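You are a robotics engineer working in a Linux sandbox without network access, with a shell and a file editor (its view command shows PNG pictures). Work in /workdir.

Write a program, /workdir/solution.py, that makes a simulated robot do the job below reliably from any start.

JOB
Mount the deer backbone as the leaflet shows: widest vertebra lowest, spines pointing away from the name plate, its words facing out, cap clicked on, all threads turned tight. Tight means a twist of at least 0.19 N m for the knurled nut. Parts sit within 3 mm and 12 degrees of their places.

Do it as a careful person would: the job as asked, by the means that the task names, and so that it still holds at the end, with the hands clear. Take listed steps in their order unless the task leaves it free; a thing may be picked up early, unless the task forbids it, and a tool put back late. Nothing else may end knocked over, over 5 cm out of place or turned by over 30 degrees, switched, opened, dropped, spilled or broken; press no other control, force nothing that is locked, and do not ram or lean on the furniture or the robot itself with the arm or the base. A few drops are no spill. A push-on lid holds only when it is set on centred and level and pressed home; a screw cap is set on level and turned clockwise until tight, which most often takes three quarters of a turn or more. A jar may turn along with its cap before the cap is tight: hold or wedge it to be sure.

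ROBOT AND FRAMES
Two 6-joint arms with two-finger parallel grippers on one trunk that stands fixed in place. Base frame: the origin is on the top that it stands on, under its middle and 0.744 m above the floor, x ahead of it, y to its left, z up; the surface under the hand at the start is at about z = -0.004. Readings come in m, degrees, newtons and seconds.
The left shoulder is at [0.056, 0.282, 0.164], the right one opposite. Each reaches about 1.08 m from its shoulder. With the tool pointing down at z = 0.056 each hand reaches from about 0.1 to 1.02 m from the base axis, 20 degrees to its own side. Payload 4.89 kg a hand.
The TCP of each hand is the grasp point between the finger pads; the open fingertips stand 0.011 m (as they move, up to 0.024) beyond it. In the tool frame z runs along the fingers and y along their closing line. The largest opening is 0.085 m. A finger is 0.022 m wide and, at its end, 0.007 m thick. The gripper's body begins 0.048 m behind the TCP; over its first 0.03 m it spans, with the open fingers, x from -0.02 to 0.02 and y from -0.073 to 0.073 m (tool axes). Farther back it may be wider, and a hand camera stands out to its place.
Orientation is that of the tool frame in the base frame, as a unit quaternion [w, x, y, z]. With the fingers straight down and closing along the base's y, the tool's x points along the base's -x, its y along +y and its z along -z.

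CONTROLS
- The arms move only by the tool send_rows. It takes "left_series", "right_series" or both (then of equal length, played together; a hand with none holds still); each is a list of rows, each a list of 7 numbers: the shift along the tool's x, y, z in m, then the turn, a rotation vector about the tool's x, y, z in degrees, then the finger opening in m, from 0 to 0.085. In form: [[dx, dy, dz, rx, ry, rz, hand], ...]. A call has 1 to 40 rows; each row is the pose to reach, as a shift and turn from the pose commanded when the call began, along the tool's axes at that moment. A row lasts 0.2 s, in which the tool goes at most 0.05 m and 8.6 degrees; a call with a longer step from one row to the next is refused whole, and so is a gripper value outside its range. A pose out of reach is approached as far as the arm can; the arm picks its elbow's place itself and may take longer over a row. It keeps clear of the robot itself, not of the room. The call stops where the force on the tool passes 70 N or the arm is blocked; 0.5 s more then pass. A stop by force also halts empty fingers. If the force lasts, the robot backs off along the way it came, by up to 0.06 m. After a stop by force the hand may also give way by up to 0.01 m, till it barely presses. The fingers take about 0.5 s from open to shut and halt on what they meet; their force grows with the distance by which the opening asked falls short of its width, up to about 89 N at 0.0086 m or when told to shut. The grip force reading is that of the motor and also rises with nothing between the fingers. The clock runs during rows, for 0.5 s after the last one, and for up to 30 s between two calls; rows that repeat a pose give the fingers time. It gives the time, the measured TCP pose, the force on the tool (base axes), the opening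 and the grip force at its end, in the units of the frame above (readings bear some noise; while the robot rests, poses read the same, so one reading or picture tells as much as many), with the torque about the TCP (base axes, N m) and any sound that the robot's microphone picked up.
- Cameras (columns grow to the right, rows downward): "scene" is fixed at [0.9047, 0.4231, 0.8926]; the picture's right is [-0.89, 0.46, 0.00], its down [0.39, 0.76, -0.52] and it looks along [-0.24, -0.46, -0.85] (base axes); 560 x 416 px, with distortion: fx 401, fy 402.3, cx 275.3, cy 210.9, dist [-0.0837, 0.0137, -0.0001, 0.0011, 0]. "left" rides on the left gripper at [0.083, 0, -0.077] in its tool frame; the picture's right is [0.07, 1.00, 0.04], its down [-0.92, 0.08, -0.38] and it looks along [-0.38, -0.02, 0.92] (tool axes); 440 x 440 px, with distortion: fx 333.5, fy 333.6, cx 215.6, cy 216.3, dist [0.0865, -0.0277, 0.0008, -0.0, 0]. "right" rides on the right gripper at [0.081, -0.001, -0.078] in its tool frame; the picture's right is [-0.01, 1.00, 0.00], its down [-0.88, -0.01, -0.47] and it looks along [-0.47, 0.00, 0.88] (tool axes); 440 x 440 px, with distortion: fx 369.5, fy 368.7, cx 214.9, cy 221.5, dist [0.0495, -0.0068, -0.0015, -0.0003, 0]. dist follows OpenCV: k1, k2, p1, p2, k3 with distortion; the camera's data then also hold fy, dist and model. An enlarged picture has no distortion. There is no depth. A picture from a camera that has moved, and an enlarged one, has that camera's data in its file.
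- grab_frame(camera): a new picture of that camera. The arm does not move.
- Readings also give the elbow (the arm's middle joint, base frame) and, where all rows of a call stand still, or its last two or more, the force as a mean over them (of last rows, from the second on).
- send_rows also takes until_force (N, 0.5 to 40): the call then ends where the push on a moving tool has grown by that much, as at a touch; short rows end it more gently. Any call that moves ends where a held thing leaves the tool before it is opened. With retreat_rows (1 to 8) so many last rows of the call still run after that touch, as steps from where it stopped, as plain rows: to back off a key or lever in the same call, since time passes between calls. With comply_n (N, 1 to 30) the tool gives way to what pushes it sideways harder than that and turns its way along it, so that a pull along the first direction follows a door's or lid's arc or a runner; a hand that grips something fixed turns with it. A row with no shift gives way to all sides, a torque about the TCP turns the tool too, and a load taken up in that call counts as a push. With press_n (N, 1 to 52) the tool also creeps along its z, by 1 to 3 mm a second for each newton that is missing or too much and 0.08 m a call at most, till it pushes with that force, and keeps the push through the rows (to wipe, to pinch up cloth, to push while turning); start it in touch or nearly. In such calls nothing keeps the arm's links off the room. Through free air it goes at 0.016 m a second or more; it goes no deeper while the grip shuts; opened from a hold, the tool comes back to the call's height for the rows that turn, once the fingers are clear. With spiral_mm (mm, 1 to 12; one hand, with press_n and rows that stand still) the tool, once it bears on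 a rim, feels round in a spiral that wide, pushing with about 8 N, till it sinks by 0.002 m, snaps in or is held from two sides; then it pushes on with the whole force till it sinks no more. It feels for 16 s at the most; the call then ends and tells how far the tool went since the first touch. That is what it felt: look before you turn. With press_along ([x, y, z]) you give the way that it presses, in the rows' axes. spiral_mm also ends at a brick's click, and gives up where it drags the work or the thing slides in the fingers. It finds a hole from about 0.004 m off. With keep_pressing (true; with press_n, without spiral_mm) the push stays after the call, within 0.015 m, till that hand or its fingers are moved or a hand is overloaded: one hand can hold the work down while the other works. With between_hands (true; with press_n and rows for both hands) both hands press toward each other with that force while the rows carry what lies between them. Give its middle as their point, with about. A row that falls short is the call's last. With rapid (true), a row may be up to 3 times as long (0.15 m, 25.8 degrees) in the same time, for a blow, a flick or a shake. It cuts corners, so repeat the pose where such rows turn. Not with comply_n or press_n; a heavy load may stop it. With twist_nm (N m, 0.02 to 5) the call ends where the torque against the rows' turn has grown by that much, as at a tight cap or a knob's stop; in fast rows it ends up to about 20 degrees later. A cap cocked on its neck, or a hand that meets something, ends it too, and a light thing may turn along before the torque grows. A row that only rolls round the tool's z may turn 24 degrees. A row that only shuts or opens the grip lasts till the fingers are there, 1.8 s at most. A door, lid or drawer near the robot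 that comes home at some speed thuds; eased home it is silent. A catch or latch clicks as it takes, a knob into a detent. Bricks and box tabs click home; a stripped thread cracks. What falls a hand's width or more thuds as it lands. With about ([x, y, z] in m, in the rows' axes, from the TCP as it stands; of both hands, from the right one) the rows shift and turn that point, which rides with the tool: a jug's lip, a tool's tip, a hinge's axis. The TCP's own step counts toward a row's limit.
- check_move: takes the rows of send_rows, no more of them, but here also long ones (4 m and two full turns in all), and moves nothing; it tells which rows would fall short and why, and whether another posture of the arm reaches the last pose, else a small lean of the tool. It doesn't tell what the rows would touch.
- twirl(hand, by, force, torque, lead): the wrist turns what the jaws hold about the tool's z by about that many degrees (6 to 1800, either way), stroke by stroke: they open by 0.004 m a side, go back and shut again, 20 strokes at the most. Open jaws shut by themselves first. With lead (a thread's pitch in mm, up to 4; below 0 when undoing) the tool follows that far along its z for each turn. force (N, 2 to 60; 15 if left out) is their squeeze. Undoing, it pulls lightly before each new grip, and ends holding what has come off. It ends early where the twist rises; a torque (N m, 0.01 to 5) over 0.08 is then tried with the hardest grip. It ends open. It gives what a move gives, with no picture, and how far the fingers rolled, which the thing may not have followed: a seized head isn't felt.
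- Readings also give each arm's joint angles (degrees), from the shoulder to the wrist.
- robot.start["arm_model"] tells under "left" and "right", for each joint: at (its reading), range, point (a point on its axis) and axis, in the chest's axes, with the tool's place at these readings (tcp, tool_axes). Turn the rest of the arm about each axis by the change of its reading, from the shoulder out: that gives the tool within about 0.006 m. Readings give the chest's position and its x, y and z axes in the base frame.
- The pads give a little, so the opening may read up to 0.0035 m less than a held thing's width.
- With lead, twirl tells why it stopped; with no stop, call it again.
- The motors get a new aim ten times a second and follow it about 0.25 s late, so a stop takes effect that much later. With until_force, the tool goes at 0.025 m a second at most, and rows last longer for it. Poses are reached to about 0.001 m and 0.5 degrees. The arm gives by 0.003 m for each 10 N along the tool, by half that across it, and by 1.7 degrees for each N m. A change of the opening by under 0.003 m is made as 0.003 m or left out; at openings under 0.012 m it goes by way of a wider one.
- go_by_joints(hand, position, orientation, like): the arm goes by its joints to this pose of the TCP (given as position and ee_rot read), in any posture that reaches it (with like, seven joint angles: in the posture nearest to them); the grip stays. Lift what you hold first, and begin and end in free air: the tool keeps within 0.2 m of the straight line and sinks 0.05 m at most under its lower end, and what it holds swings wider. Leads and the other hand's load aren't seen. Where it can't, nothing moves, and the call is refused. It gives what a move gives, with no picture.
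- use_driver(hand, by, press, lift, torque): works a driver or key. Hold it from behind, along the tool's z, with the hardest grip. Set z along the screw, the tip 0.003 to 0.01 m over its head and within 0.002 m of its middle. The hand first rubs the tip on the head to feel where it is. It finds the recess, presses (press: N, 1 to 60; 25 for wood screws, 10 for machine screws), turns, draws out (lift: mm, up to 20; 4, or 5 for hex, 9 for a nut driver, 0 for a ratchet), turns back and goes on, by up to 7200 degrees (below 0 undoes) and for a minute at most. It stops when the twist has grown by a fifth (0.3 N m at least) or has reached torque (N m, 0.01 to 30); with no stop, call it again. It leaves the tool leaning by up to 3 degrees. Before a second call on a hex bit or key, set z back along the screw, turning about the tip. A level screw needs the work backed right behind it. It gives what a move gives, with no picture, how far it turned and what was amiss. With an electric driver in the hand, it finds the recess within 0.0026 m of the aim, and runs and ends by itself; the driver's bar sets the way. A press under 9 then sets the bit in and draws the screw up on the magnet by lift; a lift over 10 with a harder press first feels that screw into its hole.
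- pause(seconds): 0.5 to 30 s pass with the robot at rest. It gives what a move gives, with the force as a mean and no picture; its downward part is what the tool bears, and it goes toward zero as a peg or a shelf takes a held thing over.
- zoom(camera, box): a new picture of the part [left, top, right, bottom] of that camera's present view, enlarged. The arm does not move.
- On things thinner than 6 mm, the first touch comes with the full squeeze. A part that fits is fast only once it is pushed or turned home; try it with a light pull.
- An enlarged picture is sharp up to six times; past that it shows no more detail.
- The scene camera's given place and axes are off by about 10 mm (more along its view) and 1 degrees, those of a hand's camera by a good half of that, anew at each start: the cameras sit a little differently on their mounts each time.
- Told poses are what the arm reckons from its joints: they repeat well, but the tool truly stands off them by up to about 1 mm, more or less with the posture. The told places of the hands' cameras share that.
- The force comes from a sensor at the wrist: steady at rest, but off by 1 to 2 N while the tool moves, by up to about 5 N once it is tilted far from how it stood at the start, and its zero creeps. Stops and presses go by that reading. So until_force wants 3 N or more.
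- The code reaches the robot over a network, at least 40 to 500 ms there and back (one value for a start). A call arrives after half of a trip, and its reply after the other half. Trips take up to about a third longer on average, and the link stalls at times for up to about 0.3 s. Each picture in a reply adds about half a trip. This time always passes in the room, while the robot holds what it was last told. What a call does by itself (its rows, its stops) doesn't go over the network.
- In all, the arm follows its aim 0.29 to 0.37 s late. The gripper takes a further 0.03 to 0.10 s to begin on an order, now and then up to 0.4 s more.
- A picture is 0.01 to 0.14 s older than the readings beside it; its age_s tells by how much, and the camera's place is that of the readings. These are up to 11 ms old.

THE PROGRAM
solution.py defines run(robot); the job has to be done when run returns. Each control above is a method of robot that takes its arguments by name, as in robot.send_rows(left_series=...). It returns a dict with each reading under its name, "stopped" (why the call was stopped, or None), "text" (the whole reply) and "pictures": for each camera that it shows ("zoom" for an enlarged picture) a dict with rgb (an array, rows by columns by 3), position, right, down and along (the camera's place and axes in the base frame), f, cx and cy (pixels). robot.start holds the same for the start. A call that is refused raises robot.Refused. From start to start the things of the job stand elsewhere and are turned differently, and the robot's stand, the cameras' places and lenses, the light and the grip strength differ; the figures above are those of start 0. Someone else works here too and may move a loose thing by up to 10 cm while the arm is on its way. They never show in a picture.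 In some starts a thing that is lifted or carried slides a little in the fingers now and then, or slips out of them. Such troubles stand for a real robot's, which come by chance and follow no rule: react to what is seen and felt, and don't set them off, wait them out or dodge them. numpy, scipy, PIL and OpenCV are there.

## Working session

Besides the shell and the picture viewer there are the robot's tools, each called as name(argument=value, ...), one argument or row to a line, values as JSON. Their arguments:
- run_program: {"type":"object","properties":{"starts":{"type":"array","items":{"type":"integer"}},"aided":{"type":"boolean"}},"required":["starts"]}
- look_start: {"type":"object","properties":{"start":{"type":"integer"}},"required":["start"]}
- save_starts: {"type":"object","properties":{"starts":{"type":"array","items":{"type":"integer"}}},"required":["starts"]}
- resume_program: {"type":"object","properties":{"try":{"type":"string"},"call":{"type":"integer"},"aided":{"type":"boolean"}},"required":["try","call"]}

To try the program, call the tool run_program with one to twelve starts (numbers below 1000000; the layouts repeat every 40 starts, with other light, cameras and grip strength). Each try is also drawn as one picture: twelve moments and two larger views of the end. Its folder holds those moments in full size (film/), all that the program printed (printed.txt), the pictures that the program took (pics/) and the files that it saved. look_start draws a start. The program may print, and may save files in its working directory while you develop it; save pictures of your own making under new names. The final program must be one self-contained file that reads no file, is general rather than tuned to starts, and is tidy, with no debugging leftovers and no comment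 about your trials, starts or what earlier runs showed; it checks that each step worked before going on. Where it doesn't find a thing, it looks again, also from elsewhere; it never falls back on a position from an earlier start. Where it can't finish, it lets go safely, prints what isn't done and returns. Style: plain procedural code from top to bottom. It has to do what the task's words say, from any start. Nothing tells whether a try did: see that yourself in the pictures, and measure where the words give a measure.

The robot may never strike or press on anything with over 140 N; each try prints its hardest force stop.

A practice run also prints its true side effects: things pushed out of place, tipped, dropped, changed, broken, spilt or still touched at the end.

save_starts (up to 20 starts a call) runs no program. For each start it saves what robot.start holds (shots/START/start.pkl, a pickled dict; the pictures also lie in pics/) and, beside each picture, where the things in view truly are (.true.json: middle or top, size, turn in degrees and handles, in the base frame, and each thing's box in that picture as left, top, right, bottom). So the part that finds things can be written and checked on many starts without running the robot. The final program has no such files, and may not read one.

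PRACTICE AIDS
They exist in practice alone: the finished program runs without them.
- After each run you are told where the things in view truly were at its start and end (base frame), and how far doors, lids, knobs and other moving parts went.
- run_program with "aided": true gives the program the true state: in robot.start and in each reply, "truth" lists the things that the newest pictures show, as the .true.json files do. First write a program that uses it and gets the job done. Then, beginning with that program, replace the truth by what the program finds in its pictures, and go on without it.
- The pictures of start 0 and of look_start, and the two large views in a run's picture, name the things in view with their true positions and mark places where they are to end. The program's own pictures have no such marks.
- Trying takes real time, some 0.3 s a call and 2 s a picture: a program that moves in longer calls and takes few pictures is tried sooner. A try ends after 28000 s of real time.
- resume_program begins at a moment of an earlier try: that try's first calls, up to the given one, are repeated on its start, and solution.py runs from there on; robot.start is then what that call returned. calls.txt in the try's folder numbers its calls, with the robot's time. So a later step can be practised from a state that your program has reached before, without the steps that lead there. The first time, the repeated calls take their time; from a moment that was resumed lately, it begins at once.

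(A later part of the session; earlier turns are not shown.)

```bash
cd /workdir && ls && ls runs | tail -12 && wc -l src/*.py && grep -n TROUBLE runs/040_start36/log.txt runs/040_start38/log.txt; cat runs/040_start36/printed.txt | tail; cat runs/040_start38/printed.txt | tail
```

```text
__pycache__
all.sh
build.sh
dev.py
ds.py
ed.py
exp
lg.sh
lv.py
mock.py
mont.py
mx.sh
old
opt.py
pics
res.py
runs
shots
sim.py
solution.py
src
start0
tmp
tq.sh
036_start32
036_start33
036_start34
036_start35
038_start33
039_start32
040_start36
040_start37
040_start38
040_start72
040_start73
040_start74
   103 src/a_base.py
   195 src/b_things.py
   387 src/c_arm.py
   101 src/d_look.py
   177 src/e_fit.py
   251 src/f_find.py
   258 src/g_survey.py
   214 src/h_plan.py
    92 src/i_leaflet.py
   488 src/j_work.py
  2266 total
runs/040_start36/log.txt:1377: 1339.8 c665     TROUBLE the arm fell short of its goal
runs/040_start36/log.txt:1378: 1339.8 c665   TROUBLE the arm fell short of its goal
runs/040_start36/log.txt:1381: 1342.1 c666   TROUBLE the arm fell short of its goal
runs/040_start36/log.txt:1384: 1343.7 c667   TROUBLE the arm fell short of its goal
Trouble: the arm fell short of its goal
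Trouble: the arm fell short of its goal
Trouble: the arm fell short of its goal
Not done: the leaflet was not seen back in its place
t 1343.7 calls 667 views 215 cpu 229
Not done: the vertebra 1 is not mounted; the cork disc 1 is not mounted; the vertebra 2 is not mounted; the cork disc 2 is not mounted; the vertebra 3 is not mounted; the cork disc 3 is not mounted; the vertebra 4 is not mounted; the cork disc 4 is not mounted; the vertebra 5 is not mounted; the cork disc 5 is not mounted; the vertebra 6 is not mounted; the nut is not mounted; the cap is not mounted; the name plate is not mounted; the nut is not tight; the cap has not clicked
t 964.8 calls 308 views 124 cpu 471
```

```bash
cd /workdir && cat src/j_work.py
```

```text
# ---------------------------------------------------------------- picking up and setting down

SQUEEZE = 5 * MM


def is_holding(hand):
    return opening(hand) > state['gap'][hand] + 1.5 * MM


def view_radius(part):
    return max(size(part)) / 2 + 0.02


def look_closely(hand, part, azimuth):
    """Find the part anew from above, after a miss from elsewhere. Find the board's edge too, if it lies near."""
    point, radius = centre(part), view_radius(part) + 0.005
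    state['gap'][hand] = WIDE_OPEN
    if part['kind'] == 'plate' and lean(part['pose'][:3, 2]) < 45:
        front = heading(-part['pose'][:3, 1]) + np.array([0, -15, 15, -30, 30, -45, 45, -55, 55])
        options = [(0.25, (30,), front[:3]), (0.25, (30, 22), front[:7]), (0.42, (30, 22), front[:7]), (0.42, (35,), front)]
    else:
        slants = (30, 20) if part['kind'] == 'nut' and is_upside_down(part, part['pose']) else (0, 15, 30)
        options = [(0.23, slants[:1], (azimuth,)), (0.23, slants), (0.42,)]
    first = misses_near(point) % len(options)
    views = (look(hand, point, radius, *option, most_hidden=share)
             for share in (0.15, 0.35, 1.0) for option in options[first:] + options[:first])
    view = next(filter(None, views), None)
    if view is None:
        raise Trouble(f"the hand cannot get over the {part['name']}")
    if beyond('board', point) > -0.02:
        refit_board([take(hand)])
    score, pose = best_fit(part, [part['pose']], view, 0.008, 1)
    lose(part)
    note([(score + 0.08 * is_upside_down(part, pose), part, pose)] + recognise([part['kind']], view, project(view, point)))
    if part['pose'] is None:
        state['misses'].append(point)
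        raise Trouble(f"the {part['name']} is not where it was")
    part['seen_by'].append(hand)
    return view


def measure_hold(hand, part, guess):
    """The part's pose in the tool's frame, from a picture of it between the fingers; None if it isn't seen there."""
    radius = max(size(part)[0 if part['kind'] == 'plate' else 1:]) / 2 + 0.013
    view = take(hand, centre(part, tool(hand) @ guess), radius)
    view['told'] = inverse(view['tool']) @ view['told']
    pose, support = fit(part, guess, [view], (3 * MM, 1 * MM, 2 * MM, 6, 8, 6), 0.007)
    pose, support = fit(part, pose, [view], (3 * MM, 1 * MM, 2 * MM, 6, 8, 6))
    if support[0] < 0.3:
        return None
    if part['name'] in STACK and np.degrees(np.linalg.norm(pose[:3, 2] - guess[:3, 2])) < 2:
        level = shift(*(centre(part, pose) - centre(part, guess))) @ guess
        pose, support = fit(part, level, [view], (2 * MM, 1 * MM, 1 * MM, 0, 0, 6))
    return pose


def pick_up(hand, part, grasp, top_view):
    """Take the part and lift it. Gives its pose in the tool's frame."""
    state['gap'][hand] = grasp['gap']
    travel_to(hand, above(part['pose'] @ grasp['pose'], 0.06))
    pose, support = either_way_up(part, [top_view, take(hand, centre(part), view_radius(part))])
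    if support[1] < 0.4:
        lose(part)
        raise Trouble(f"the {part['name']} is not where it was")
    if apart(pose, part['pose'])[1] > 90:
        put(part, pose)
        raise Trouble(f"the {part['name']} lies the other way up")
    part['pose'], goal = pose, pose @ grasp['pose']
    if clearance(hand, goal, grasp['gap'], obstacles(part['name'])) < 0.3 * MM or floor_room(part, pose, grasp, MM) < 0.1 * MM:
        raise Trouble(f"there is no room for the fingers round the {part['name']}")
    pinpoint(hand, above(goal, 0.035))
    slide(hand, above(goal, 5 * MM), 0.004, until_force=4)['stopped'] or slide(hand, goal, 0.0015, until_force=4)
    if apart(tool(hand), goal)[0] > 3 * MM:
        raise Trouble(f"the fingers met something on their way to the {part['name']}")
    if is_flat_plate(part, pose):
        set_gap(hand, grasp['width'] + 5 * MM)
        lower(hand, goal)
    expected = inverse(tool(hand)) @ pose
    held = measure_hold(hand, part, expected)
    if held is None or np.linalg.norm(centre(part, held) - centre(part, expected)) > 4 * MM:
        raise Trouble(f"the {part['name']} has moved")
    set_gap(hand, grasp['width'] - SQUEEZE)
    if not is_holding(hand) or opening(hand) > grasp['width'] + 3 * MM:
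        raise Trouble(f"the fingers did not close on the {part['name']} properly")
    x, _, z = centre(part, held)
    held = shift(*([x, centre(part, inverse(grasp['pose']))[1], z] - centre(part, expected))) @ expected
    points = cloud_of(part, held)[:, :3]
    state['load'][hand] = np.array([points.min(0), points.max(0)])
    lose(part)
    if slide(hand, above(goal, 0.06), 0.015)['stopped'] or not is_holding(hand):
        raise Trouble(f"the {part['name']} did not come along")
    return held


def let_go(hand, gap, rise):
    set_gap(hand, gap)
    state['load'][hand] = None
    slide(hand, above(state['aim'][hand], rise), 0.02)


def lower(hand, goal):
    """Go down to the goal and a little past it, or till the load touches."""
    if not slide(hand, shift(z=5 * MM) @ goal, 0.004, until_force=4)['stopped']:
        slide(hand, shift(z=-12 * MM) @ goal, 0.6 * MM, until_force=3)


def set_down(hand, part, grasp, held, rest):
    travel_to(hand, shift(z=0.04) @ rest @ inverse(held))
    seen = measure_hold(hand, part, held)
    lower(hand, rest @ inverse(held if seen is None else seen))
    put(part, rest)
    let_go(hand, grasp['gap'], 0.06)


def set_aside(hand, part, grasp):
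    """Put down a part that could not be mounted: in a free place if one can be reached, else right below the hand."""
    try:
        search('stand')
        cloud, places = obstacles(), free_rests(part, tool(hand)[:3, 3], ATTITUDES[part['kind']][0])
        goals = [shift(z=0.05) @ rest @ grasp['pose'] for rests in places for rest in rests
                 if strain(hand, picking_poses(rest, grasp), grasp['gap'], cloud) < 3]
        travel(hand, sorted(goals, key=lambda goal: effort(hand, goal)))
    finally:
        lose(part, tool(hand) @ inverse(grasp['pose']))
        if is_holding(hand):
            lower(hand, shift(z=state['board_z'] + 0.025 - tool(hand)[2, 3]) @ state['aim'][hand])
        let_go(hand, grasp['gap'], 0.06)


# ---------------------------------------------------------------- mounting

def measure_stand(hand, point, radius, others=()):
    """Fit the stand to pictures of its slate and of the place that matters now, which has the last word."""
    stand, others = things['stand'], riders(things['stand']['pose']) + list(others)
    pose = upright([*stand['pose'][:2, 3], state['stand_z'][hand]], heading(stand['pose'][:3, 0]))
    views = [take(hand, point, radius), take(hand, pose[:3, 3] + 0.02 * EZ, 0.1)]
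    pose, support = fit(stand, pose, views, (5 * MM, 5 * MM, 0.4 * MM, 0, 0, 4), 0.01, others)
    if support.max() < 0.25:
        lose(stand)
        raise Trouble('the stand is not where it was')
    pose, support = fit(stand, pose, views[:1], (1 * MM, 1 * MM, 0.3 * MM, 0, 0, 0.3), 0.0, others)
    put(stand, pose)


def measure_nut(hand, others=()):
    """Place the stand by the nut on its rod. Gives how far the nut is above its seat."""
    nut, stand, below = things['nut'], things['stand'], (things[STACK[-2]], things[STACK[-2]]['pose'])
    view = take(hand, rod_tip() - 0.012 * EZ, 0.032)
    pose, support = fit(nut, nut['pose'], [view], (2 * MM, 2 * MM, 2 * MM, 0, 0, 0), 0.008, [(stand, stand['pose']), below, *others])
    if support[0] < 0.22:
        lose(stand)
        raise Trouble('the stand is not where it was')
    offset = pose[:3, 3] - nut['pose'][:3, 3]
    put(stand, shift(*offset[:2]) @ stand['pose'])
    return offset[2]


def line_up(hand, part, held, spin):
    """Measure the part in the hand and its goal. Gives the tool's pose at the entry, and the part's in the tool."""
    travel_to(hand, spying(part, things['stand']['pose'] @ entry(part) @ turn(EZ, spin) @ inverse(held)))
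    held, rise = measure_hold(hand, part, held), 0.0
    if held is None:
        raise Trouble(f"the {part['name']} does not sit right between the fingers")
    in_hand = [(part, tool(hand) @ held)]
    if part['kind'] == 'cap':
        rise = measure_nut(hand, in_hand)
    elif part['kind'] == 'plate':
        measure_stand(hand, (things['stand']['pose'] @ entry(part))[:3, 3], 0.05, in_hand)
    else:
        measure_stand(hand, rod_tip() - 0.015 * EZ, 0.025, in_hand)
    return shift(z=rise) @ things['stand']['pose'] @ entry(part) @ turn(EZ, spin) @ inverse(held), held


def feel_down(hand, goal, way, enough, step, push, radius):
    """Go this way down from the goal. Where the load catches too soon, back off and try again a little to the side.

    Tells whether it got deep enough.
    """
    for x, y, _ in [(0, 0, 0), *ring(radius, 0, 7)[[0, 3, 6, 2, 5, 1, 4]]]:
        if x or y:
            slide(hand, shift(x, y, tool(hand)[2, 3] - goal[2, 3] + 2.5 * MM) @ goal)
        slide(hand, shift(x, y, -way) @ goal, step, until_force=push)
        if goal[2, 3] - tool(hand)[2, 3] > enough:
            return True
    return False


def thread(hand, part, grasp, held, goal, radius):
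    """Take the part down from its entry and open the fingers. Tells whether it is off the hand."""
    kind, way = part['kind'], way_down(part, inverse(held))
    slide(hand, shift(z=0.012) @ goal, 0.015)
    pinpoint(hand, shift(z=2.5 * MM) @ goal, 0.3 * MM)
    if feel_down(hand, goal, 6 * MM, 4 * MM, 0.8 * MM, {'plate': 10, 'nut': 6, 'cap': 6}.get(kind, 3.5), radius):
        if kind in ('bone', 'disc'):
            feel_down(hand, goal, way, PAST_SHOULDER, 2.5 * MM, 6, 0.8 * MM)
        else:
            slide(hand, shift(z=-way - 2 * MM * (kind != 'nut')) @ goal, way / 9, until_force=6)
    if not is_holding(hand):
        return True
    seen = held if kind == 'cap' else measure_hold(hand, part, held)
    if seen is None or apart(held, seen)[1] > 12:
        return False
    depth = (goal @ held - tool(hand) @ seen)[2, 3]
    if depth < (0.02 if kind == 'bone' else 0.6 * way):
        return False
    set_gap(hand, grasp['gap'])
    if kind == 'bone' and depth < PAST_SHOULDER:
        hanging = measure_hold(hand, part, seen)
        if hanging is not None and apart(hanging, seen)[0] < 5 * MM:
            set_gap(hand, grasp['width'] - SQUEEZE)
            return not is_holding(hand)
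    return True


def insert(hand, part, grasp, held, spin):
    """Put the part on the rod or into the slot, feeling for the opening if it doesn't go in at once."""
    for radius in (1.0, 1.3, 2.0, 1.0):
        goal, held = line_up(hand, part, held, spin)
        try:
            if thread(hand, part, grasp, held, goal, radius * MM):
                state['load'][hand], state['gap'][hand] = None, grasp['gap']
                return
        finally:
            slide(hand, shift(z=goal[2, 3] + 0.02 - tool(hand)[2, 3]) @ state['aim'][hand], 0.004 if is_holding(hand) else 0.02)
    raise Trouble(f"the {part['name']} would not go on")


def is_seated(hand, part):
    """Whether the part is seen in its place, within its play: from where the hand is or else from some side."""
    stand = things['stand']
    pose = stand['pose'] @ seat(part) @ shift(z=NUT_THREAD * (part['kind'] == 'nut'))
    others = [(stand, stand['pose'])] + [rider for rider in riders(stand['pose']) if rider[0] is not part]
    point, radius, front = centre(part, pose), view_radius(part), heading(-pose[:3, 1])
    sides = (look(hand, point, radius, 0.25, (50, 35), front + side + np.arange(-45, 46, 15)) for side in (0, 120, 240))
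    for view in filter(None, itertools.chain([take(hand, point, radius)], sides)):
        for yaw in (0, 4, -4, 8, -8):
            found, support = fit(part, pose @ turn(EZ, yaw), [view], (0.7 * MM, 0.7 * MM, 3 * MM, 1, 1, 4), 0.004, others)
            if support[0] > 0.42 and apart(found, pose)[0] < 3 * MM:
                return True
    return False


def try_mounting(part):
    """One try at a part. It may only get as far as a better place on the board."""
    search('stand')
    search(part['name'])
    plan = make_plan(part)
    hand = plan['hand'] if plan else min(state['stand_z'], key=lambda hand: -SIDE[hand] * centre(part)[1])
    if plan and hinders(things['leaflet']['pose'], hand, plan['poses']):
        refuge = leaflet_refuge(plan)
        return part['movable'].clear() if refuge is None else move_leaflet(refuge)
    if hand not in state['stand_z']:
        calibrate(hand)
    view = look_closely(hand, part, heading(plan['poses'][0][:3, 0]) if plan else 0)
    plan = make_plan(part)
    if plan is None:
        raise Trouble(f"no hand can take the {part['name']} where it lies")
    hand, grasp = plan['hand'], plan['grasp']
    if hand not in part['seen_by'] or hinders(things['leaflet']['pose'], hand, plan['poses']):
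        return
    try:
        held = pick_up(hand, part, grasp, view)
        if 'rest' in plan:
            return set_down(hand, part, grasp, held, plan['rest'])
        insert(hand, part, grasp, held, plan['spin'])
    except Trouble:
        part['failed'].append((hand, grasp['pose']))
        if state['load'][hand] is not None and is_holding(hand):
            set_aside(hand, part, grasp)
        else:
            if state['load'][hand] is not None:
                lose(part, tool(hand) @ inverse(grasp['pose']))
            let_go(hand, grasp['gap'], 0.06)
        raise
    if not is_seated(hand, part):
        lose(part, things['stand']['pose'] @ seat(part))
        raise Trouble(f"the {part['name']} is not seen in its place")
    part['mounted'], part['pose'] = True, things['stand']['pose'] @ seat(part)


def persist(step, record, key, tries):
    """Repeat a step till it has noted under this key that it worked. Tells whether it did."""
    for _ in range(tries):
        try:
            step()
        except Trouble as trouble:
            print('Trouble:', trouble)
        if record.get(key):
            return True
    return False


# ---------------------------------------------------------------- tightening the nut and clicking the cap on

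# For each try at the nut: the twist to reach, in N m (0.19 is asked for), and the push as a share of the grip.
TIGHTENINGS = ((0.27, 0.33), (0.25, 0.5), (0.23, 0.22), (0.21, 0.33), (0.2, 0.15))
STROKE = 2 * (ROLL_LIMIT - 7)
STAND_OFF = shift(z=-0.05)


def over_rod(hand, z, roll):
    return rolled_pose(hand, np.r_[rod_tip()[:2], z], -EZ, roll)


def hover_over_rod(hands, height, roll):
    """Bring the first of these hands that can work there over the rod, and measure the stand. Gives that hand."""
    for hand in hands:
        state['gap'][hand] = WIDE_OPEN
        if not hinders(things['leaflet']['pose'], hand, [over_rod(hand, rod_tip()[2], 0)]) and travel(
                hand, [over_rod(hand, rod_tip()[2] + height, roll)]):
            measure_stand(hand, rod_tip() - 0.015 * EZ, 0.025)
            return hand
    raise Trouble('no hand can get over the rod')


def steadying_poses(hand):
    """Where this hand's shut fingers can bear on a corner of the slate while the other turns the nut; the roomiest first."""
    other, cloud, options = OTHER[hand], obstacles('stand'), []
    sweep = np.vstack([arm_cloud(other, over_rod(other, rod_tip()[2] + height, roll))
                       for height in (0, 0.05) for roll in range(-160, 161, 40)])
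    corners = carry(things['stand']['pose'], state['scale'] * rectangle(0.115, 0.076, SLATE_TOP))
    for corner, azimuth, tilt in itertools.product(corners, range(0, 360, 15), (-28, -36, 45, 55)):
        pose = hand_down(corner, azimuth, tilt) @ shift(0.011 * np.sign(tilt), 0, -fingertip(0))
        poses = pose, pose @ STAND_OFF
        room = min(clearance(hand, each, 0.0, cloud) for each in poses)
        if room > 7 * MM and (leeway := min(cloud_distance(arm_cloud(hand, each), sweep) for each in poses)) > 0.025:
            options.append((3 * min(room, 0.014) + min(leeway, 0.05), pose))
    return [pose for _, pose in sorted(options, key=lambda option: -option[0])]


def steady_stand(hand, poses):
    """Hold the stand down in the first of these poses that the hand can get to. Gives that pose; None if there is none."""
    set_gap(hand, 0.0)
    for pose in poses[:8]:
        if withdraw(hand, [pose @ STAND_OFF]):
            lower(hand, pose)
            if apart(tool(hand), pose)[0] < 5 * MM:
                play(hand, [state['aim'][hand]] * 8, press_n=18, press_along=(-pose[2, :3]).tolist(), keep_pressing=True)
                state['aim'][hand] = shift(z=-5 * MM) @ tool(hand)  # the arm gives so much under the push
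                return pose
            slide(hand, pose @ STAND_OFF, 0.01)
    return None


def twist(hand):
    return state['read'][hand + '_ft_torque'][2]


def has_clicked():
    return 'click' in state['heard'] or 'snap' in state['heard']


def bear_down(hand, newtons, free_force, way):
    """Press down till the hand pushes so hard, has sunk this way or hears a click."""
    floor, clicked = tool(hand)[2, 3] - way, has_clicked()
    for _ in range(60):
        missing = newtons - (force(hand)[2] - free_force)
        if missing < 1 or tool(hand)[2, 3] < floor or has_clicked() != clicked:
            break
        aim = shift(z=-np.clip(GIVE * missing, 0.8 * MM, 2 * MM)) @ state['aim'][hand]
        if slide(hand, aim)['stopped']:
            break
        state['aim'][hand] = aim


def spin_nut(hand, start, width):
    """Turn the nut down, stroke by stroke from this pose, till it meets the stack."""
    for _ in range(20):
        pinpoint(hand, start)
        free_twist = twist(hand)
        set_gap(hand, width - SQUEEZE)
        if not is_holding(hand):
            raise Trouble('the nut is not between the fingers')
        if roll_by(hand, STROKE, twist_nm=0.07)['stopped']:
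            roll_by(hand, 6)
        seated = twist(hand) - free_twist > 0.055
        set_gap(hand, width + 9 * MM)
        roll_by(hand, wrist_roll(hand, start) - wrist_roll(hand, tool(hand)))
        if seated:
            break


def is_reached(twists, wanted):
    """Single readings scatter: two have to reach the twist wanted, or four come near it."""
    return sorted(twists)[-2] >= wanted or sorted(twists)[-4] >= (wanted + 0.2) / 2


def turn_nut(hand, wanted, share):
    """Spin the nut down, then turn it on while bearing on it. Tells whether it took the twist wanted.

    The push helps to keep the stand put. The pads have to carry it besides the twist, so it is a share of what the grip gives.
    """
    nut = things['nut']
    width = size(nut)[0]
    z = things['stand']['pose'][2, 3] + seat(nut)[2, 3] + 6 * MM + fingertip(width)
    start, state['gap'][hand] = over_rod(hand, z, -STROKE / 2), width + 9 * MM
    try:
        pinpoint(hand, shift(z=0.025) @ start)
        if slide(hand, start, 0.004, until_force=4)['stopped']:
            raise Trouble('the fingers met something on their way to the nut')
        spin_nut(hand, start, width)
        free_force, free_twist = force(hand)[2], twist(hand)
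        set_gap(hand, 0.0)
        level = state['aim'][hand][2, 3]
        bear_down(hand, share * min(state['read'][hand + '_grip_force'], 55), free_force, 1.5 * MM)
        twists = [0.0] * 4
        while len(twists) < 20 and not is_reached(twists, wanted) and tool(hand)[2, 3] > z - 4 * MM:
            roll_by(hand, 6 if twists[-1] < wanted else 2)
            twists.append(twist(hand) - free_twist)
        roll_by(hand, -1)
        slide(hand, shift(z=level - state['aim'][hand][2, 3]) @ state['aim'][hand], 0.003)
    finally:
        let_go(hand, width + 0.02, 0.045)
    return is_reached(twists, wanted)


def tighten_nut(wanted, share):
    """One hand turns the nut tight. The other, if there is room for it, keeps the stand from turning along."""
    search('stand')
    options = {hand: steadying_poses(OTHER[hand]) for hand in state['stand_z']}
    hand = hover_over_rod(sorted(options, key=lambda hand: -len(options[hand])), 0.045, -STROKE / 2)
    hold = steady_stand(OTHER[hand], options[hand])
    try:
        measure_stand(hand, rod_tip() - 0.015 * EZ, 0.025)
        reached = turn_nut(hand, wanted, share * (hold is None))
    finally:
        if hold is not None:
            slide(OTHER[hand], shift(z=8 * MM) @ hold, 0.003)
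            slide(OTHER[hand], hold @ STAND_OFF, 0.01)
    things['nut']['tight'] = reached and abs(measure_nut(hand)) < 2.5 * MM
    state['heard'] = ''
    lose(things['stand'])


def click_cap():
    """Press the cap home with the palm, the open fingers on either side of the top vertebra.

    The microphone may miss the click, but no push fit withstands the whole push.
    """
    cap = things['cap']
    search('stand')
    hand = hover_over_rod(sorted(state['stand_z'], key=lambda hand: np.linalg.norm(tool(hand)[:3, 3] - rod_tip())), 0.06, 0)
    measure_nut(hand, [(cap, cap['pose'])])
    z, cloud = cap['pose'][2, 3] + size(cap)[2] - PALM, obstacles('cap', 'nut', 'stand')
    goal = max((over_rod(hand, z, roll) for roll in range(-120, 121, 15)), key=lambda pose: clearance(hand, pose, WIDE_OPEN, cloud))
    pinpoint(hand, shift(z=0.085) @ goal)
    free_force = force(hand)[2]
    try:
        if slide(hand, shift(z=8 * MM) @ goal, 0.005, until_force=4)['stopped']:
            raise Trouble('the hand met something on its way to the cap')
        slide(hand, shift(z=-12 * MM) @ goal, 1.5 * MM, until_force=4)
        bear_down(hand, 55, free_force, 8 * MM)
        bear_down(hand, 15, free_force, 2 * MM)
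        pressed = has_clicked() or force(hand)[2] - free_force > 52
    finally:
        slide(hand, shift(z=0.1) @ goal, 0.008)
    cap['clicked'] = pressed and is_seated(hand, cap)


# ---------------------------------------------------------------- the job

def put_leaflet_back():
    """Slide the leaflet home, or as far toward it as one grip can."""
    leaflet = things['leaflet']
    measure_leaflet()
    if apart(leaflet['pose'], leaflet['home'])[0] > 0.02:
        stops = leaflet_path(leaflet['home'])[:0:-1]
        move_leaflet(next((stop for stop in stops if any(leaflet_grips(leaflet_path(stop)))), stops[0]))
    leaflet['back'] = apart(leaflet['pose'], leaflet['home'])[0] <= 0.02


def run(robot):
    wake_up(robot)
    nut, cap, leaflet = things['nut'], things['cap'], things['leaflet']
    if persist(survey, state, 'surveyed', 1):
        for part in map(things.get, PARTS):
            if not persist(functools.partial(try_mounting, part), part, 'mounted', 14):
                break
            if part is nut and not any(persist(functools.partial(tighten_nut, *way), nut, 'tight', 1) for way in TIGHTENINGS):
                break
            if part is cap:
                persist(click_cap, cap, 'clicked', 3)
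        persist(put_leaflet_back, leaflet, 'back', 5)
    persist(stand_back, state, 'clear', 2)
    undone = [f'the {name} is not mounted' for name in PARTS if not things[name]['mounted']]
    undone += [words for done, words in ((nut.get('tight'), 'the nut is not tight'), (cap.get('clicked'), 'the cap has not clicked'),
                                         (leaflet.get('back'), 'the leaflet was not seen back in its place')) if not done]
    print('Not done: ' + '; '.join(undone) if undone else 'The backbone is mounted.')
```

```bash
cd /workdir && cat src/i_leaflet.py src/h_plan.py
```

```text
# ---------------------------------------------------------------- the leaflet, which may stand in an arm's way

def leaflet_path(goal):
    start = things['leaflet']['pose']
    swing, count = wrap(heading(goal[:3, 0]) - heading(start[:3, 0])), 2 + int(apart(start, goal)[0] / 0.025)
    return [upright(start[:3, 3] * (1 - s) + goal[:3, 3] * s, heading(start[:3, 0]) + swing * s) for s in np.linspace(0, 1, count)]


def leaflet_room(pose, cloud):
    """How far the leaflet, with the foot plate behind it, keeps from the board and from everything else."""
    corners = rectangle(0.42, 0.193, 0, 0.0965)
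    foot = carry(pose, np.vstack([line(a, b, 0.02) for a, b in zip(corners, np.roll(corners, 1, 0))]))
    rim = carry(pose, line([-0.21, 0.15, 0.263], [0.21, 0.15, 0.263], 0.02))
    return min(beyond('board', foot).min(), cloud_distance(balls(np.vstack([foot, rim]), 0.0), cloud))


def leaflet_grips(path):
    """Ways to take the leaflet along the path by its top edge: hand, grasp, the tool's poses and the room taken."""
    rest = obstacles('leaflet')
    scenes = [np.vstack([rest, cloud_of(things['leaflet'], pose)]) for pose in path]
    holds = sorted(itertools.product((0, 0.06, -0.06, 0.12, -0.12, 0.18, -0.18), (0, 20, 40, -20)),
                   key=lambda hold: abs(hold[0]) + abs(hold[1]) / 400)
    for room, (x, tilt), hand, azimuth in itertools.product((0.012, 0.004), holds, HANDS, (0, 180)):
        grasp = shift(x, 0.15, 0.263) @ turn(EX, -30) @ hand_down((0, 0, 0), azimuth, tilt) @ shift(z=0.004)
        poses = [pose @ grasp for pose in path] + [pose @ grasp @ shift(z=-0.05) for pose in (path[0], path[-1])]
        if all(clearance(hand, pose, 0.04, scene) > room for pose, scene in zip(poses, scenes + [scenes[0], scenes[-1]])):
            if any(waiting_places(OTHER[hand], poses, np.vstack(scenes), 0.04)):
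                yield hand, grasp, poses, np.vstack(scenes)


def measure_leaflet():
    """Look at the leaflet's two lower corners."""
    leaflet, views = things['leaflet'], []
    for x in (-0.15, 0.15):
        point, front = carry(leaflet['pose'], [x, 0.03, 0.05]), heading(-leaflet['pose'][:3, 1])
        for hand in sorted(HANDS, key=lambda hand: hand not in state['stand_z']):
            state['gap'][hand] = WIDE_OPEN
            view = look(hand, point, None, 0.55, (15, 30, 42), front + np.arange(-80, 81, 20))
            if view:
                views.append(view)
                break
    pose = find_leaflet(views, leaflet['pose']) if views else None
    if pose is None:
        raise Trouble('the leaflet is not where it was')
    leaflet['pose'] = pose


def move_leaflet(goal):
    """Slide the leaflet to the goal by its top edge."""
    leaflet = things['leaflet']
    path = leaflet_path(goal)
    for hand, grasp, poses, sweep in leaflet_grips(path):
        state['gap'][hand] = 0.04
        if go(hand, path[0] @ grasp @ shift(z=-0.05), poses, sweep):
            break
    else:
        raise Trouble('there is no free way to the leaflet')
    try:
        if slide(hand, path[0] @ grasp, 0.005, until_force=4)['stopped']:
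            raise Trouble('the fingers met something on their way to the leaflet')
        set_gap(hand, 0.0)
        way = [state['aim'][hand]] + [shift(z=3 * MM) @ pose @ grasp for pose in path] + [path[-1] @ grasp]
        play(hand, [pose for a, b in itertools.pairwise(way) for pose in between(hand, a, b, 0.013)])
        pose = tool(hand) @ inverse(grasp)
        leaflet['pose'] = upright([*pose[:2, 3], goal[2, 3]], heading(pose[:3, 0]))
    finally:
        set_gap(hand, 0.04)
        slide(hand, state['aim'][hand] @ shift(z=-0.05), 0.02)
        measure_leaflet()


def leaflet_refuge(plan):
    """A place behind the board where the leaflet is out of this plan's way and hinders the rest least; else None."""
    leaflet, board, cloud = things['leaflet'], things['board']['pose'], obstacles('leaflet')
    later = [mounting_plan(part, part['pose'], {}) for part in placed() if part['name'] in PARTS and not part['mounted']]
    yaw = heading(leaflet['home'][:3, 0])
    yaws = yaw, yaw + wrap(2 * (heading(board[:3, 0]) - yaw)) / 2
    least, options = min(0.01, leaflet_room(leaflet['pose'], cloud) - 2 * MM), []
    for x, y, yaw in itertools.product(np.arange(-0.2, 0.29, 0.04), (-0.06, -0.04, -0.02, 0, 0.02), yaws):
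        pose = upright(carry(upright(leaflet['home'][:3, 3], yaws[1]), [x, y, 0]), yaw)
        if (leaflet_room(pose, cloud) > 0.012 and not hinders(pose, plan['hand'], plan['poses'])
                and all(leaflet_room(step, cloud) > least for step in leaflet_path(pose))):
            nearby = [pose @ shift(*offset) for offset in ring(0.015, 0, 4)]
            hindrance = [np.mean([hinders(near, each['hand'], each['poses']) for near in nearby]) for each in [plan] + later if each]
            if hindrance[0] < 0.3:
                options.append((3 * hindrance[0] + sum(hindrance) + apart(pose, leaflet['pose'])[0], pose))
    for _, pose in sorted(options, key=lambda option: option[0])[:8]:
        if any(leaflet_grips(leaflet_path(pose))):
            return pose
    return None


# ---------------------------------------------------------------- choosing a hand and a grasp

# How each kind is set down: the right way, and halfway there from upside down. From halfway, the plate sinks on its back.
ATTITUDES = {kind: [turn(EX, tip) for tip in tips]
             for kind, tips in {'bone': (0, 90), 'disc': (0, 0), 'nut': (0, 90), 'cap': (90, 90), 'plate': (0, -9)}.items()}


def grasp_families(part):
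    """For each: where the pads touch, the width there, azimuths, tilts, final tilts, and how far the tips go past in mm."""
    (width, depth, height), mid, all_round = size(part), shift(*middle(part)), range(0, 360, 15)
    return {
        'bone': [(mid, depth, (0, 180), (0, 25, -25, 45, -45, 180), (0,), (height / 2 / MM - 3, 6)),
                 (shift(z=height - 2.5 * MM), 0.027 * state['scale'], (60, 90, 120, 240, 270, 300), (0, 20, -20, 40, -40), (), (4, 1)),
                 (mid @ shift(y=depth / 2 - 4 * MM), 4.4 * MM, (90, 270), (56, -124, 62, -118, 48, -132, 90, -90), (), (3,)),
                 (shift(z=height / 2) @ turn(EX, -90), height, (0, 180), (60, -60), (), (2,))],
        'disc': [(mid, width, all_round, (0, 20, -20), (0,), (6, 3.5, 1.2))],
        'nut': [(shift(z=0.63 * height), width, all_round, (0, 18, -18, 36, -36, 50, 56, 90), (0,), (5.5, 3.5, 2)),
                (shift(z=0.45 * height), width, all_round, (-124, -128, 180), (), (3.5, 2))],
        'cap': [(shift(z=0.45 * height), width, all_round[::2], (-90, -70, -55, -110, 90, 70, 110, 57, 130, 145),
                 (-90, -70, -55), (5.5, 3.5, 2)),
                (mid @ turn(EX, -90), height, (0, 180), (0, -30, -45, 50), (), (5.5, 3.5, 2)),
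                (mid @ turn(EX, -90), height, all_round, (0,), (), (3.5,))],
        'plate': [(shift(z=0.75 * height), width, (-90, 90), (-25, -32, -18, -40, 0, 15, -10, 25, 55),
                   (-25, -32, -18, -40, 55), (7, 1)),
                  (shift(z=0.52 * height), width, (-90, 90), (55, -32, 90), (55,), (-7, 1))],
    }[part['kind']]


def grasps(part):
    """The ways to hold a part, cheapest first. Each gives the tool's pose in the part's frame.

    A grasp is 'final' if the part can be mounted in it; the others only serve to set it down in a better way.
    """
    if 'grasps' not in part:
        kind, options = part['kind'], []
        for number, (touch, span, azimuths, tilts, finals, bites) in enumerate(grasp_families(part)):
            for azimuth, tilt, bite, aside, slack in itertools.product(azimuths, tilts, bites, (0, 4, -4, 7, -7), (13, 7)):
                pose = touch @ hand_down((0, 0, 0), azimuth, tilt) @ shift(aside * MM, 0, bite * MM - fingertip(span))
                cost = (0.3 * tilts.index(tilt) + 0.8 * bites.index(bite) + 0.25 * abs(aside)
                        + 3 * (kind == 'bone' and abs(aside) > 5) + (slack < 10) + 2 * number + 4 * (bite < 0))
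                options.append({'pose': pose, 'width': span, 'gap': span + slack * MM, 'cost': cost,
                                'final': tilt in finals and (kind != 'plate' or azimuth * tilt > 0)})
        part['grasps'] = sorted(options, key=lambda grasp: grasp['cost'])
    return part['grasps']


def floor_room(part, pose, grasp, margin=2.5 * MM):
    """How far the fingertips stay above the board or the table while they close on the part at this pose."""
    points = cloud_of(part, pose)[:, :3]
    error = (points[:, 2] - ground(points, -MM)).min()
    tips = [line([-0.011, y, fingertip(gap)], [0.011, y, fingertip(gap)], 0.004)
            for gap in (grasp['gap'], grasp['width']) for side in (-1, 1) for y in side * (gap / 2 + np.array([0, 0.0075]))]
    tips = carry(pose @ grasp['pose'], np.vstack(tips))
    return (tips[:, 2] - ground(tips, margin)).min() - (error if -7.5 * MM < error < 3.5 * MM else 0)


def above(pose, height):
    """A tool pose raised between its own fingers: upward, but not along the line on which they close."""
    return shift(*height * unit(EZ - pose[2, 1] * pose[:3, 1])) @ pose


def strain(hand, poses, gap, cloud):
    """How awkward these poses are for the arm; infinite where one is not possible. The leaflet could be moved."""
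    room = min(clearance(hand, pose, gap, cloud) for pose in poses)
    roll = abs(wrist_roll(hand, poses[0]))
    if room < 1.5 * MM or roll > ROLL_LIMIT - 9:
        return np.inf
    if not any(waiting_places(OTHER[hand], poses, cloud_of(things['leaflet'], things['leaflet']['pose']), 0.045)):
        return np.inf
    reach = np.linalg.norm(poses[0][:2, 3] - state['shoulder'][hand][:2])
    return (max(0, 5 - room / MM) / 2 + (roll / 160) ** 2 / 2 + 6 * max(0, reach - 0.65) + 0.3 * (hand not in state['stand_z'])
            + 3 * hinders(things['leaflet']['pose'], hand, poses))


def hinders(leaflet_pose, hand, poses):
    cloud = cloud_of(things['leaflet'], leaflet_pose)
    return any(-1 < clearance(hand, pose, 0.06, cloud) < 1.5 * MM for pose in poses)


def entry(part):
    """Where a part first meets the rod or the slot, in the stand's frame."""
    return shift(*state['scale'] * np.array([0, SLOT_Y, SLOT_TOP] if part['kind'] == 'plate' else [0, 0, ROD_TOP]))


def way_down(part, grasp_pose):
    """How far the hand can take a part down from its entry: to its seat, or till the rod nears the palm."""
    way = entry(part)[2, 3] - seat(part)[2, 3]
    if part['name'] not in STACK:
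        return way
    overhang = max(0, fingertip(size(part)[1]) - grasp_pose[2, 3] + 1.5 * MM)
    return min(way - overhang - (NUT_THREAD + MM) * (part['kind'] == 'nut'), 0.043 + grasp_pose[2, 3])


def spying(part, pose):
    """From the tool's pose at the entry, a pose from which its camera sees both the part and its goal."""
    aside = {'plate': 0.0, 'cap': 0.0}.get(part['kind'], -0.028) * pose[:3, 0] * [1, 1, 0]
    aside -= {'bone': 0.018, 'plate': 0.005}.get(part['kind'], 0) * things['stand']['pose'][:3, 1]
    return shift(*(aside + (0.022 if part['kind'] == 'plate' else 0.014) * EZ)) @ pose


def mounting_poses(part, grasp_pose, spin):
    pose = things['stand']['pose'] @ entry(part) @ turn(EZ, spin) @ grasp_pose
    return [shift(z=-way_down(part, grasp_pose)) @ pose, spying(part, pose)]


def picking_poses(pose, grasp):
    return [pose @ grasp['pose'], above(pose @ grasp['pose'], 0.06)]


def suits(part, pose, grasp):
    """Whether the hand is above the part and off the ground. For a flat plate, the fingertips have to reach the ground."""
    hand = pose @ grasp['pose']
    least, most = (0.2 * MM, 2 * MM) if is_flat_plate(part, pose) else (1.4 * MM, 1)
    return lean(-hand[:3, 2]) <= 65 and abs(hand[2, 1]) <= 0.4 and least < floor_room(part, pose, grasp) < most


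def picking_cost(hand, part, pose, grasp, cloud):
    if not suits(part, pose, grasp):
        return np.inf
    failures = sum(hand == earlier and apart(tried, grasp['pose'])[1] < 20 for earlier, tried in part['failed'])
    cloud = np.vstack([cloud, cloud_of(part, pose)])
    change = part['seen_by'][-1:] == [OTHER[hand]]
    return grasp['cost'] + 1.5 * failures + 0.5 * change + strain(hand, picking_poses(pose, grasp), grasp['gap'], cloud)


def mounting_plan(part, pose, endings):
    """The best way to take the part from this pose straight to the stand; None if there is none."""
    cloud, best = obstacles(part['name'], *part['movable']), None
    at_stand = obstacles(*PARTS, *part['movable'], 'stand') if part['name'] in STACK else cloud
    for (number, grasp), hand in itertools.product(enumerate(grasps(part)), HANDS):
        limit = best['cost'] if best else 30
        cost = picking_cost(hand, part, pose, grasp, cloud) if grasp['final'] and grasp['cost'] < limit else np.inf
        if cost >= limit:
            continue
        if (number, hand) not in endings:
            endings[number, hand] = min((strain(hand, mounting_poses(part, grasp['pose'], spin), grasp['gap'], at_stand), spin)
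                                        for spin in range(0, 360 if part['kind'] in ROUND else 1, 20))
        ending, spin = endings[number, hand]
        if cost + ending < limit:
            best = {'cost': cost + ending, 'hand': hand, 'grasp': grasp, 'spin': spin,
                    'poses': picking_poses(pose, grasp) + mounting_poses(part, grasp['pose'], spin)}
    return best


def free_rests(part, near, attitude):
    """Poses in which the part could rest on the board in this attitude, in the roomiest places near a point."""
    board, cloud = things['board'], obstacles(part['name'])
    places = carry(board['pose'], [[x, y, 0] for x in np.arange(-0.32, 0.33, 0.04) for y in (-0.08, -0.04, 0, 0.04, 0.08)])
    room = (cdist(places[:, :2], cloud[:, :2]) - cloud[:, 3] - 0.3 * np.minimum(cloud[:, 2], 0.25)).min(1)
    order = np.argsort(0.15 * np.linalg.norm(places - near, axis=1) - np.minimum(room, 0.1))
    rest = attitude @ shift(*-middle(part))
    rest, chosen = shift(z=-cloud_of(part, rest)[:, 2].min()) @ rest, []
    for place in places[order][room[order] > max(size(part)) / 2 + 0.012]:
        if len(chosen) < 4 and all(np.linalg.norm(place - other) > 0.1 for other in chosen):
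            chosen.append(place)
    return [[upright(place, yaw) @ rest for yaw in range(0, 360, 30)] for place in chosen]


def spun(part, rest, grasp):
    """A round part's rest, turned about its own axis so that the hand is on top if it lies on its side."""
    return rest @ turn(EZ, 90 - heading(-grasp['pose'][:3, 2])) if part['kind'] in ROUND else rest


def picks(part, pose, rest, cloud, count):
    """The first few ways to take the part at this pose that also serve to bring it to this rest: cost, hand and grasp."""
    found = ((picking_cost(hand, part, pose, grasp, cloud), hand, grasp) for grasp in grasps(part)
             if suits(part, pose, grasp) and suits(part, spun(part, rest, grasp), grasp) for hand in HANDS)
    return sorted(itertools.islice((pick for pick in found if pick[0] < 30), count), key=lambda pick: pick[0])


def moving_plan(part, attitude, onward_cost):
    """A way to set the part down in this attitude where it can be taken better; None if there is none."""
    cloud, places = obstacles(part['name'], *part['movable']), free_rests(part, centre(part), attitude)
    ways = picks(part, part['pose'], places[0][0], cloud, 40) if places else []
    for rests in places if ways else []:
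        best = None
        for rest in rests:
            onward = onward_cost(rest)
            for cost, hand, grasp in ways:
                limit, goal = best['cost'] if best else 60, spun(part, rest, grasp)
                cost += 4 + onward
                cost += picking_cost(hand, part, goal, grasp, cloud) - grasp['cost'] if cost < limit else 0
                if cost < limit:
                    best = {'cost': cost, 'hand': hand, 'grasp': grasp, 'rest': goal,
                            'poses': picking_poses(part['pose'], grasp) + picking_poses(goal, grasp)}
        if best:
            return best
    return None


def make_plan(part):
    """The best way to deal with the part; None if there is none.

    A part that lies upside down is righted in two steps. It may first have to be turned to face another way.
    """
    pose, endings, (right, halfway) = part['pose'], {}, ATTITUDES[part['kind']]

    def mounting_cost(rest):
        return (mounting_plan(part, rest, endings) or {'cost': np.inf})['cost']

    def tipping_cost(attitude, rest):
        ways = picks(part, rest, shift(z=0.2) @ attitude, obstacles(part['name'], *part['movable']), 4)
        return ways[0][0] if ways else np.inf

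    if is_upside_down(part, pose):
        attitude, plans = halfway, [moving_plan(part, halfway, functools.partial(tipping_cost, right))]
    else:
        attitude, plans = right, [mounting_plan(part, pose, endings)]
        if not plans[0] or plans[0]['cost'] > 12:
            plans.append(moving_plan(part, right, mounting_cost))
    return (min(filter(None, plans), key=lambda plan: plan['cost'], default=None)
            or moving_plan(part, frame(pose[:3, :3]), functools.partial(tipping_cost, attitude)))
```

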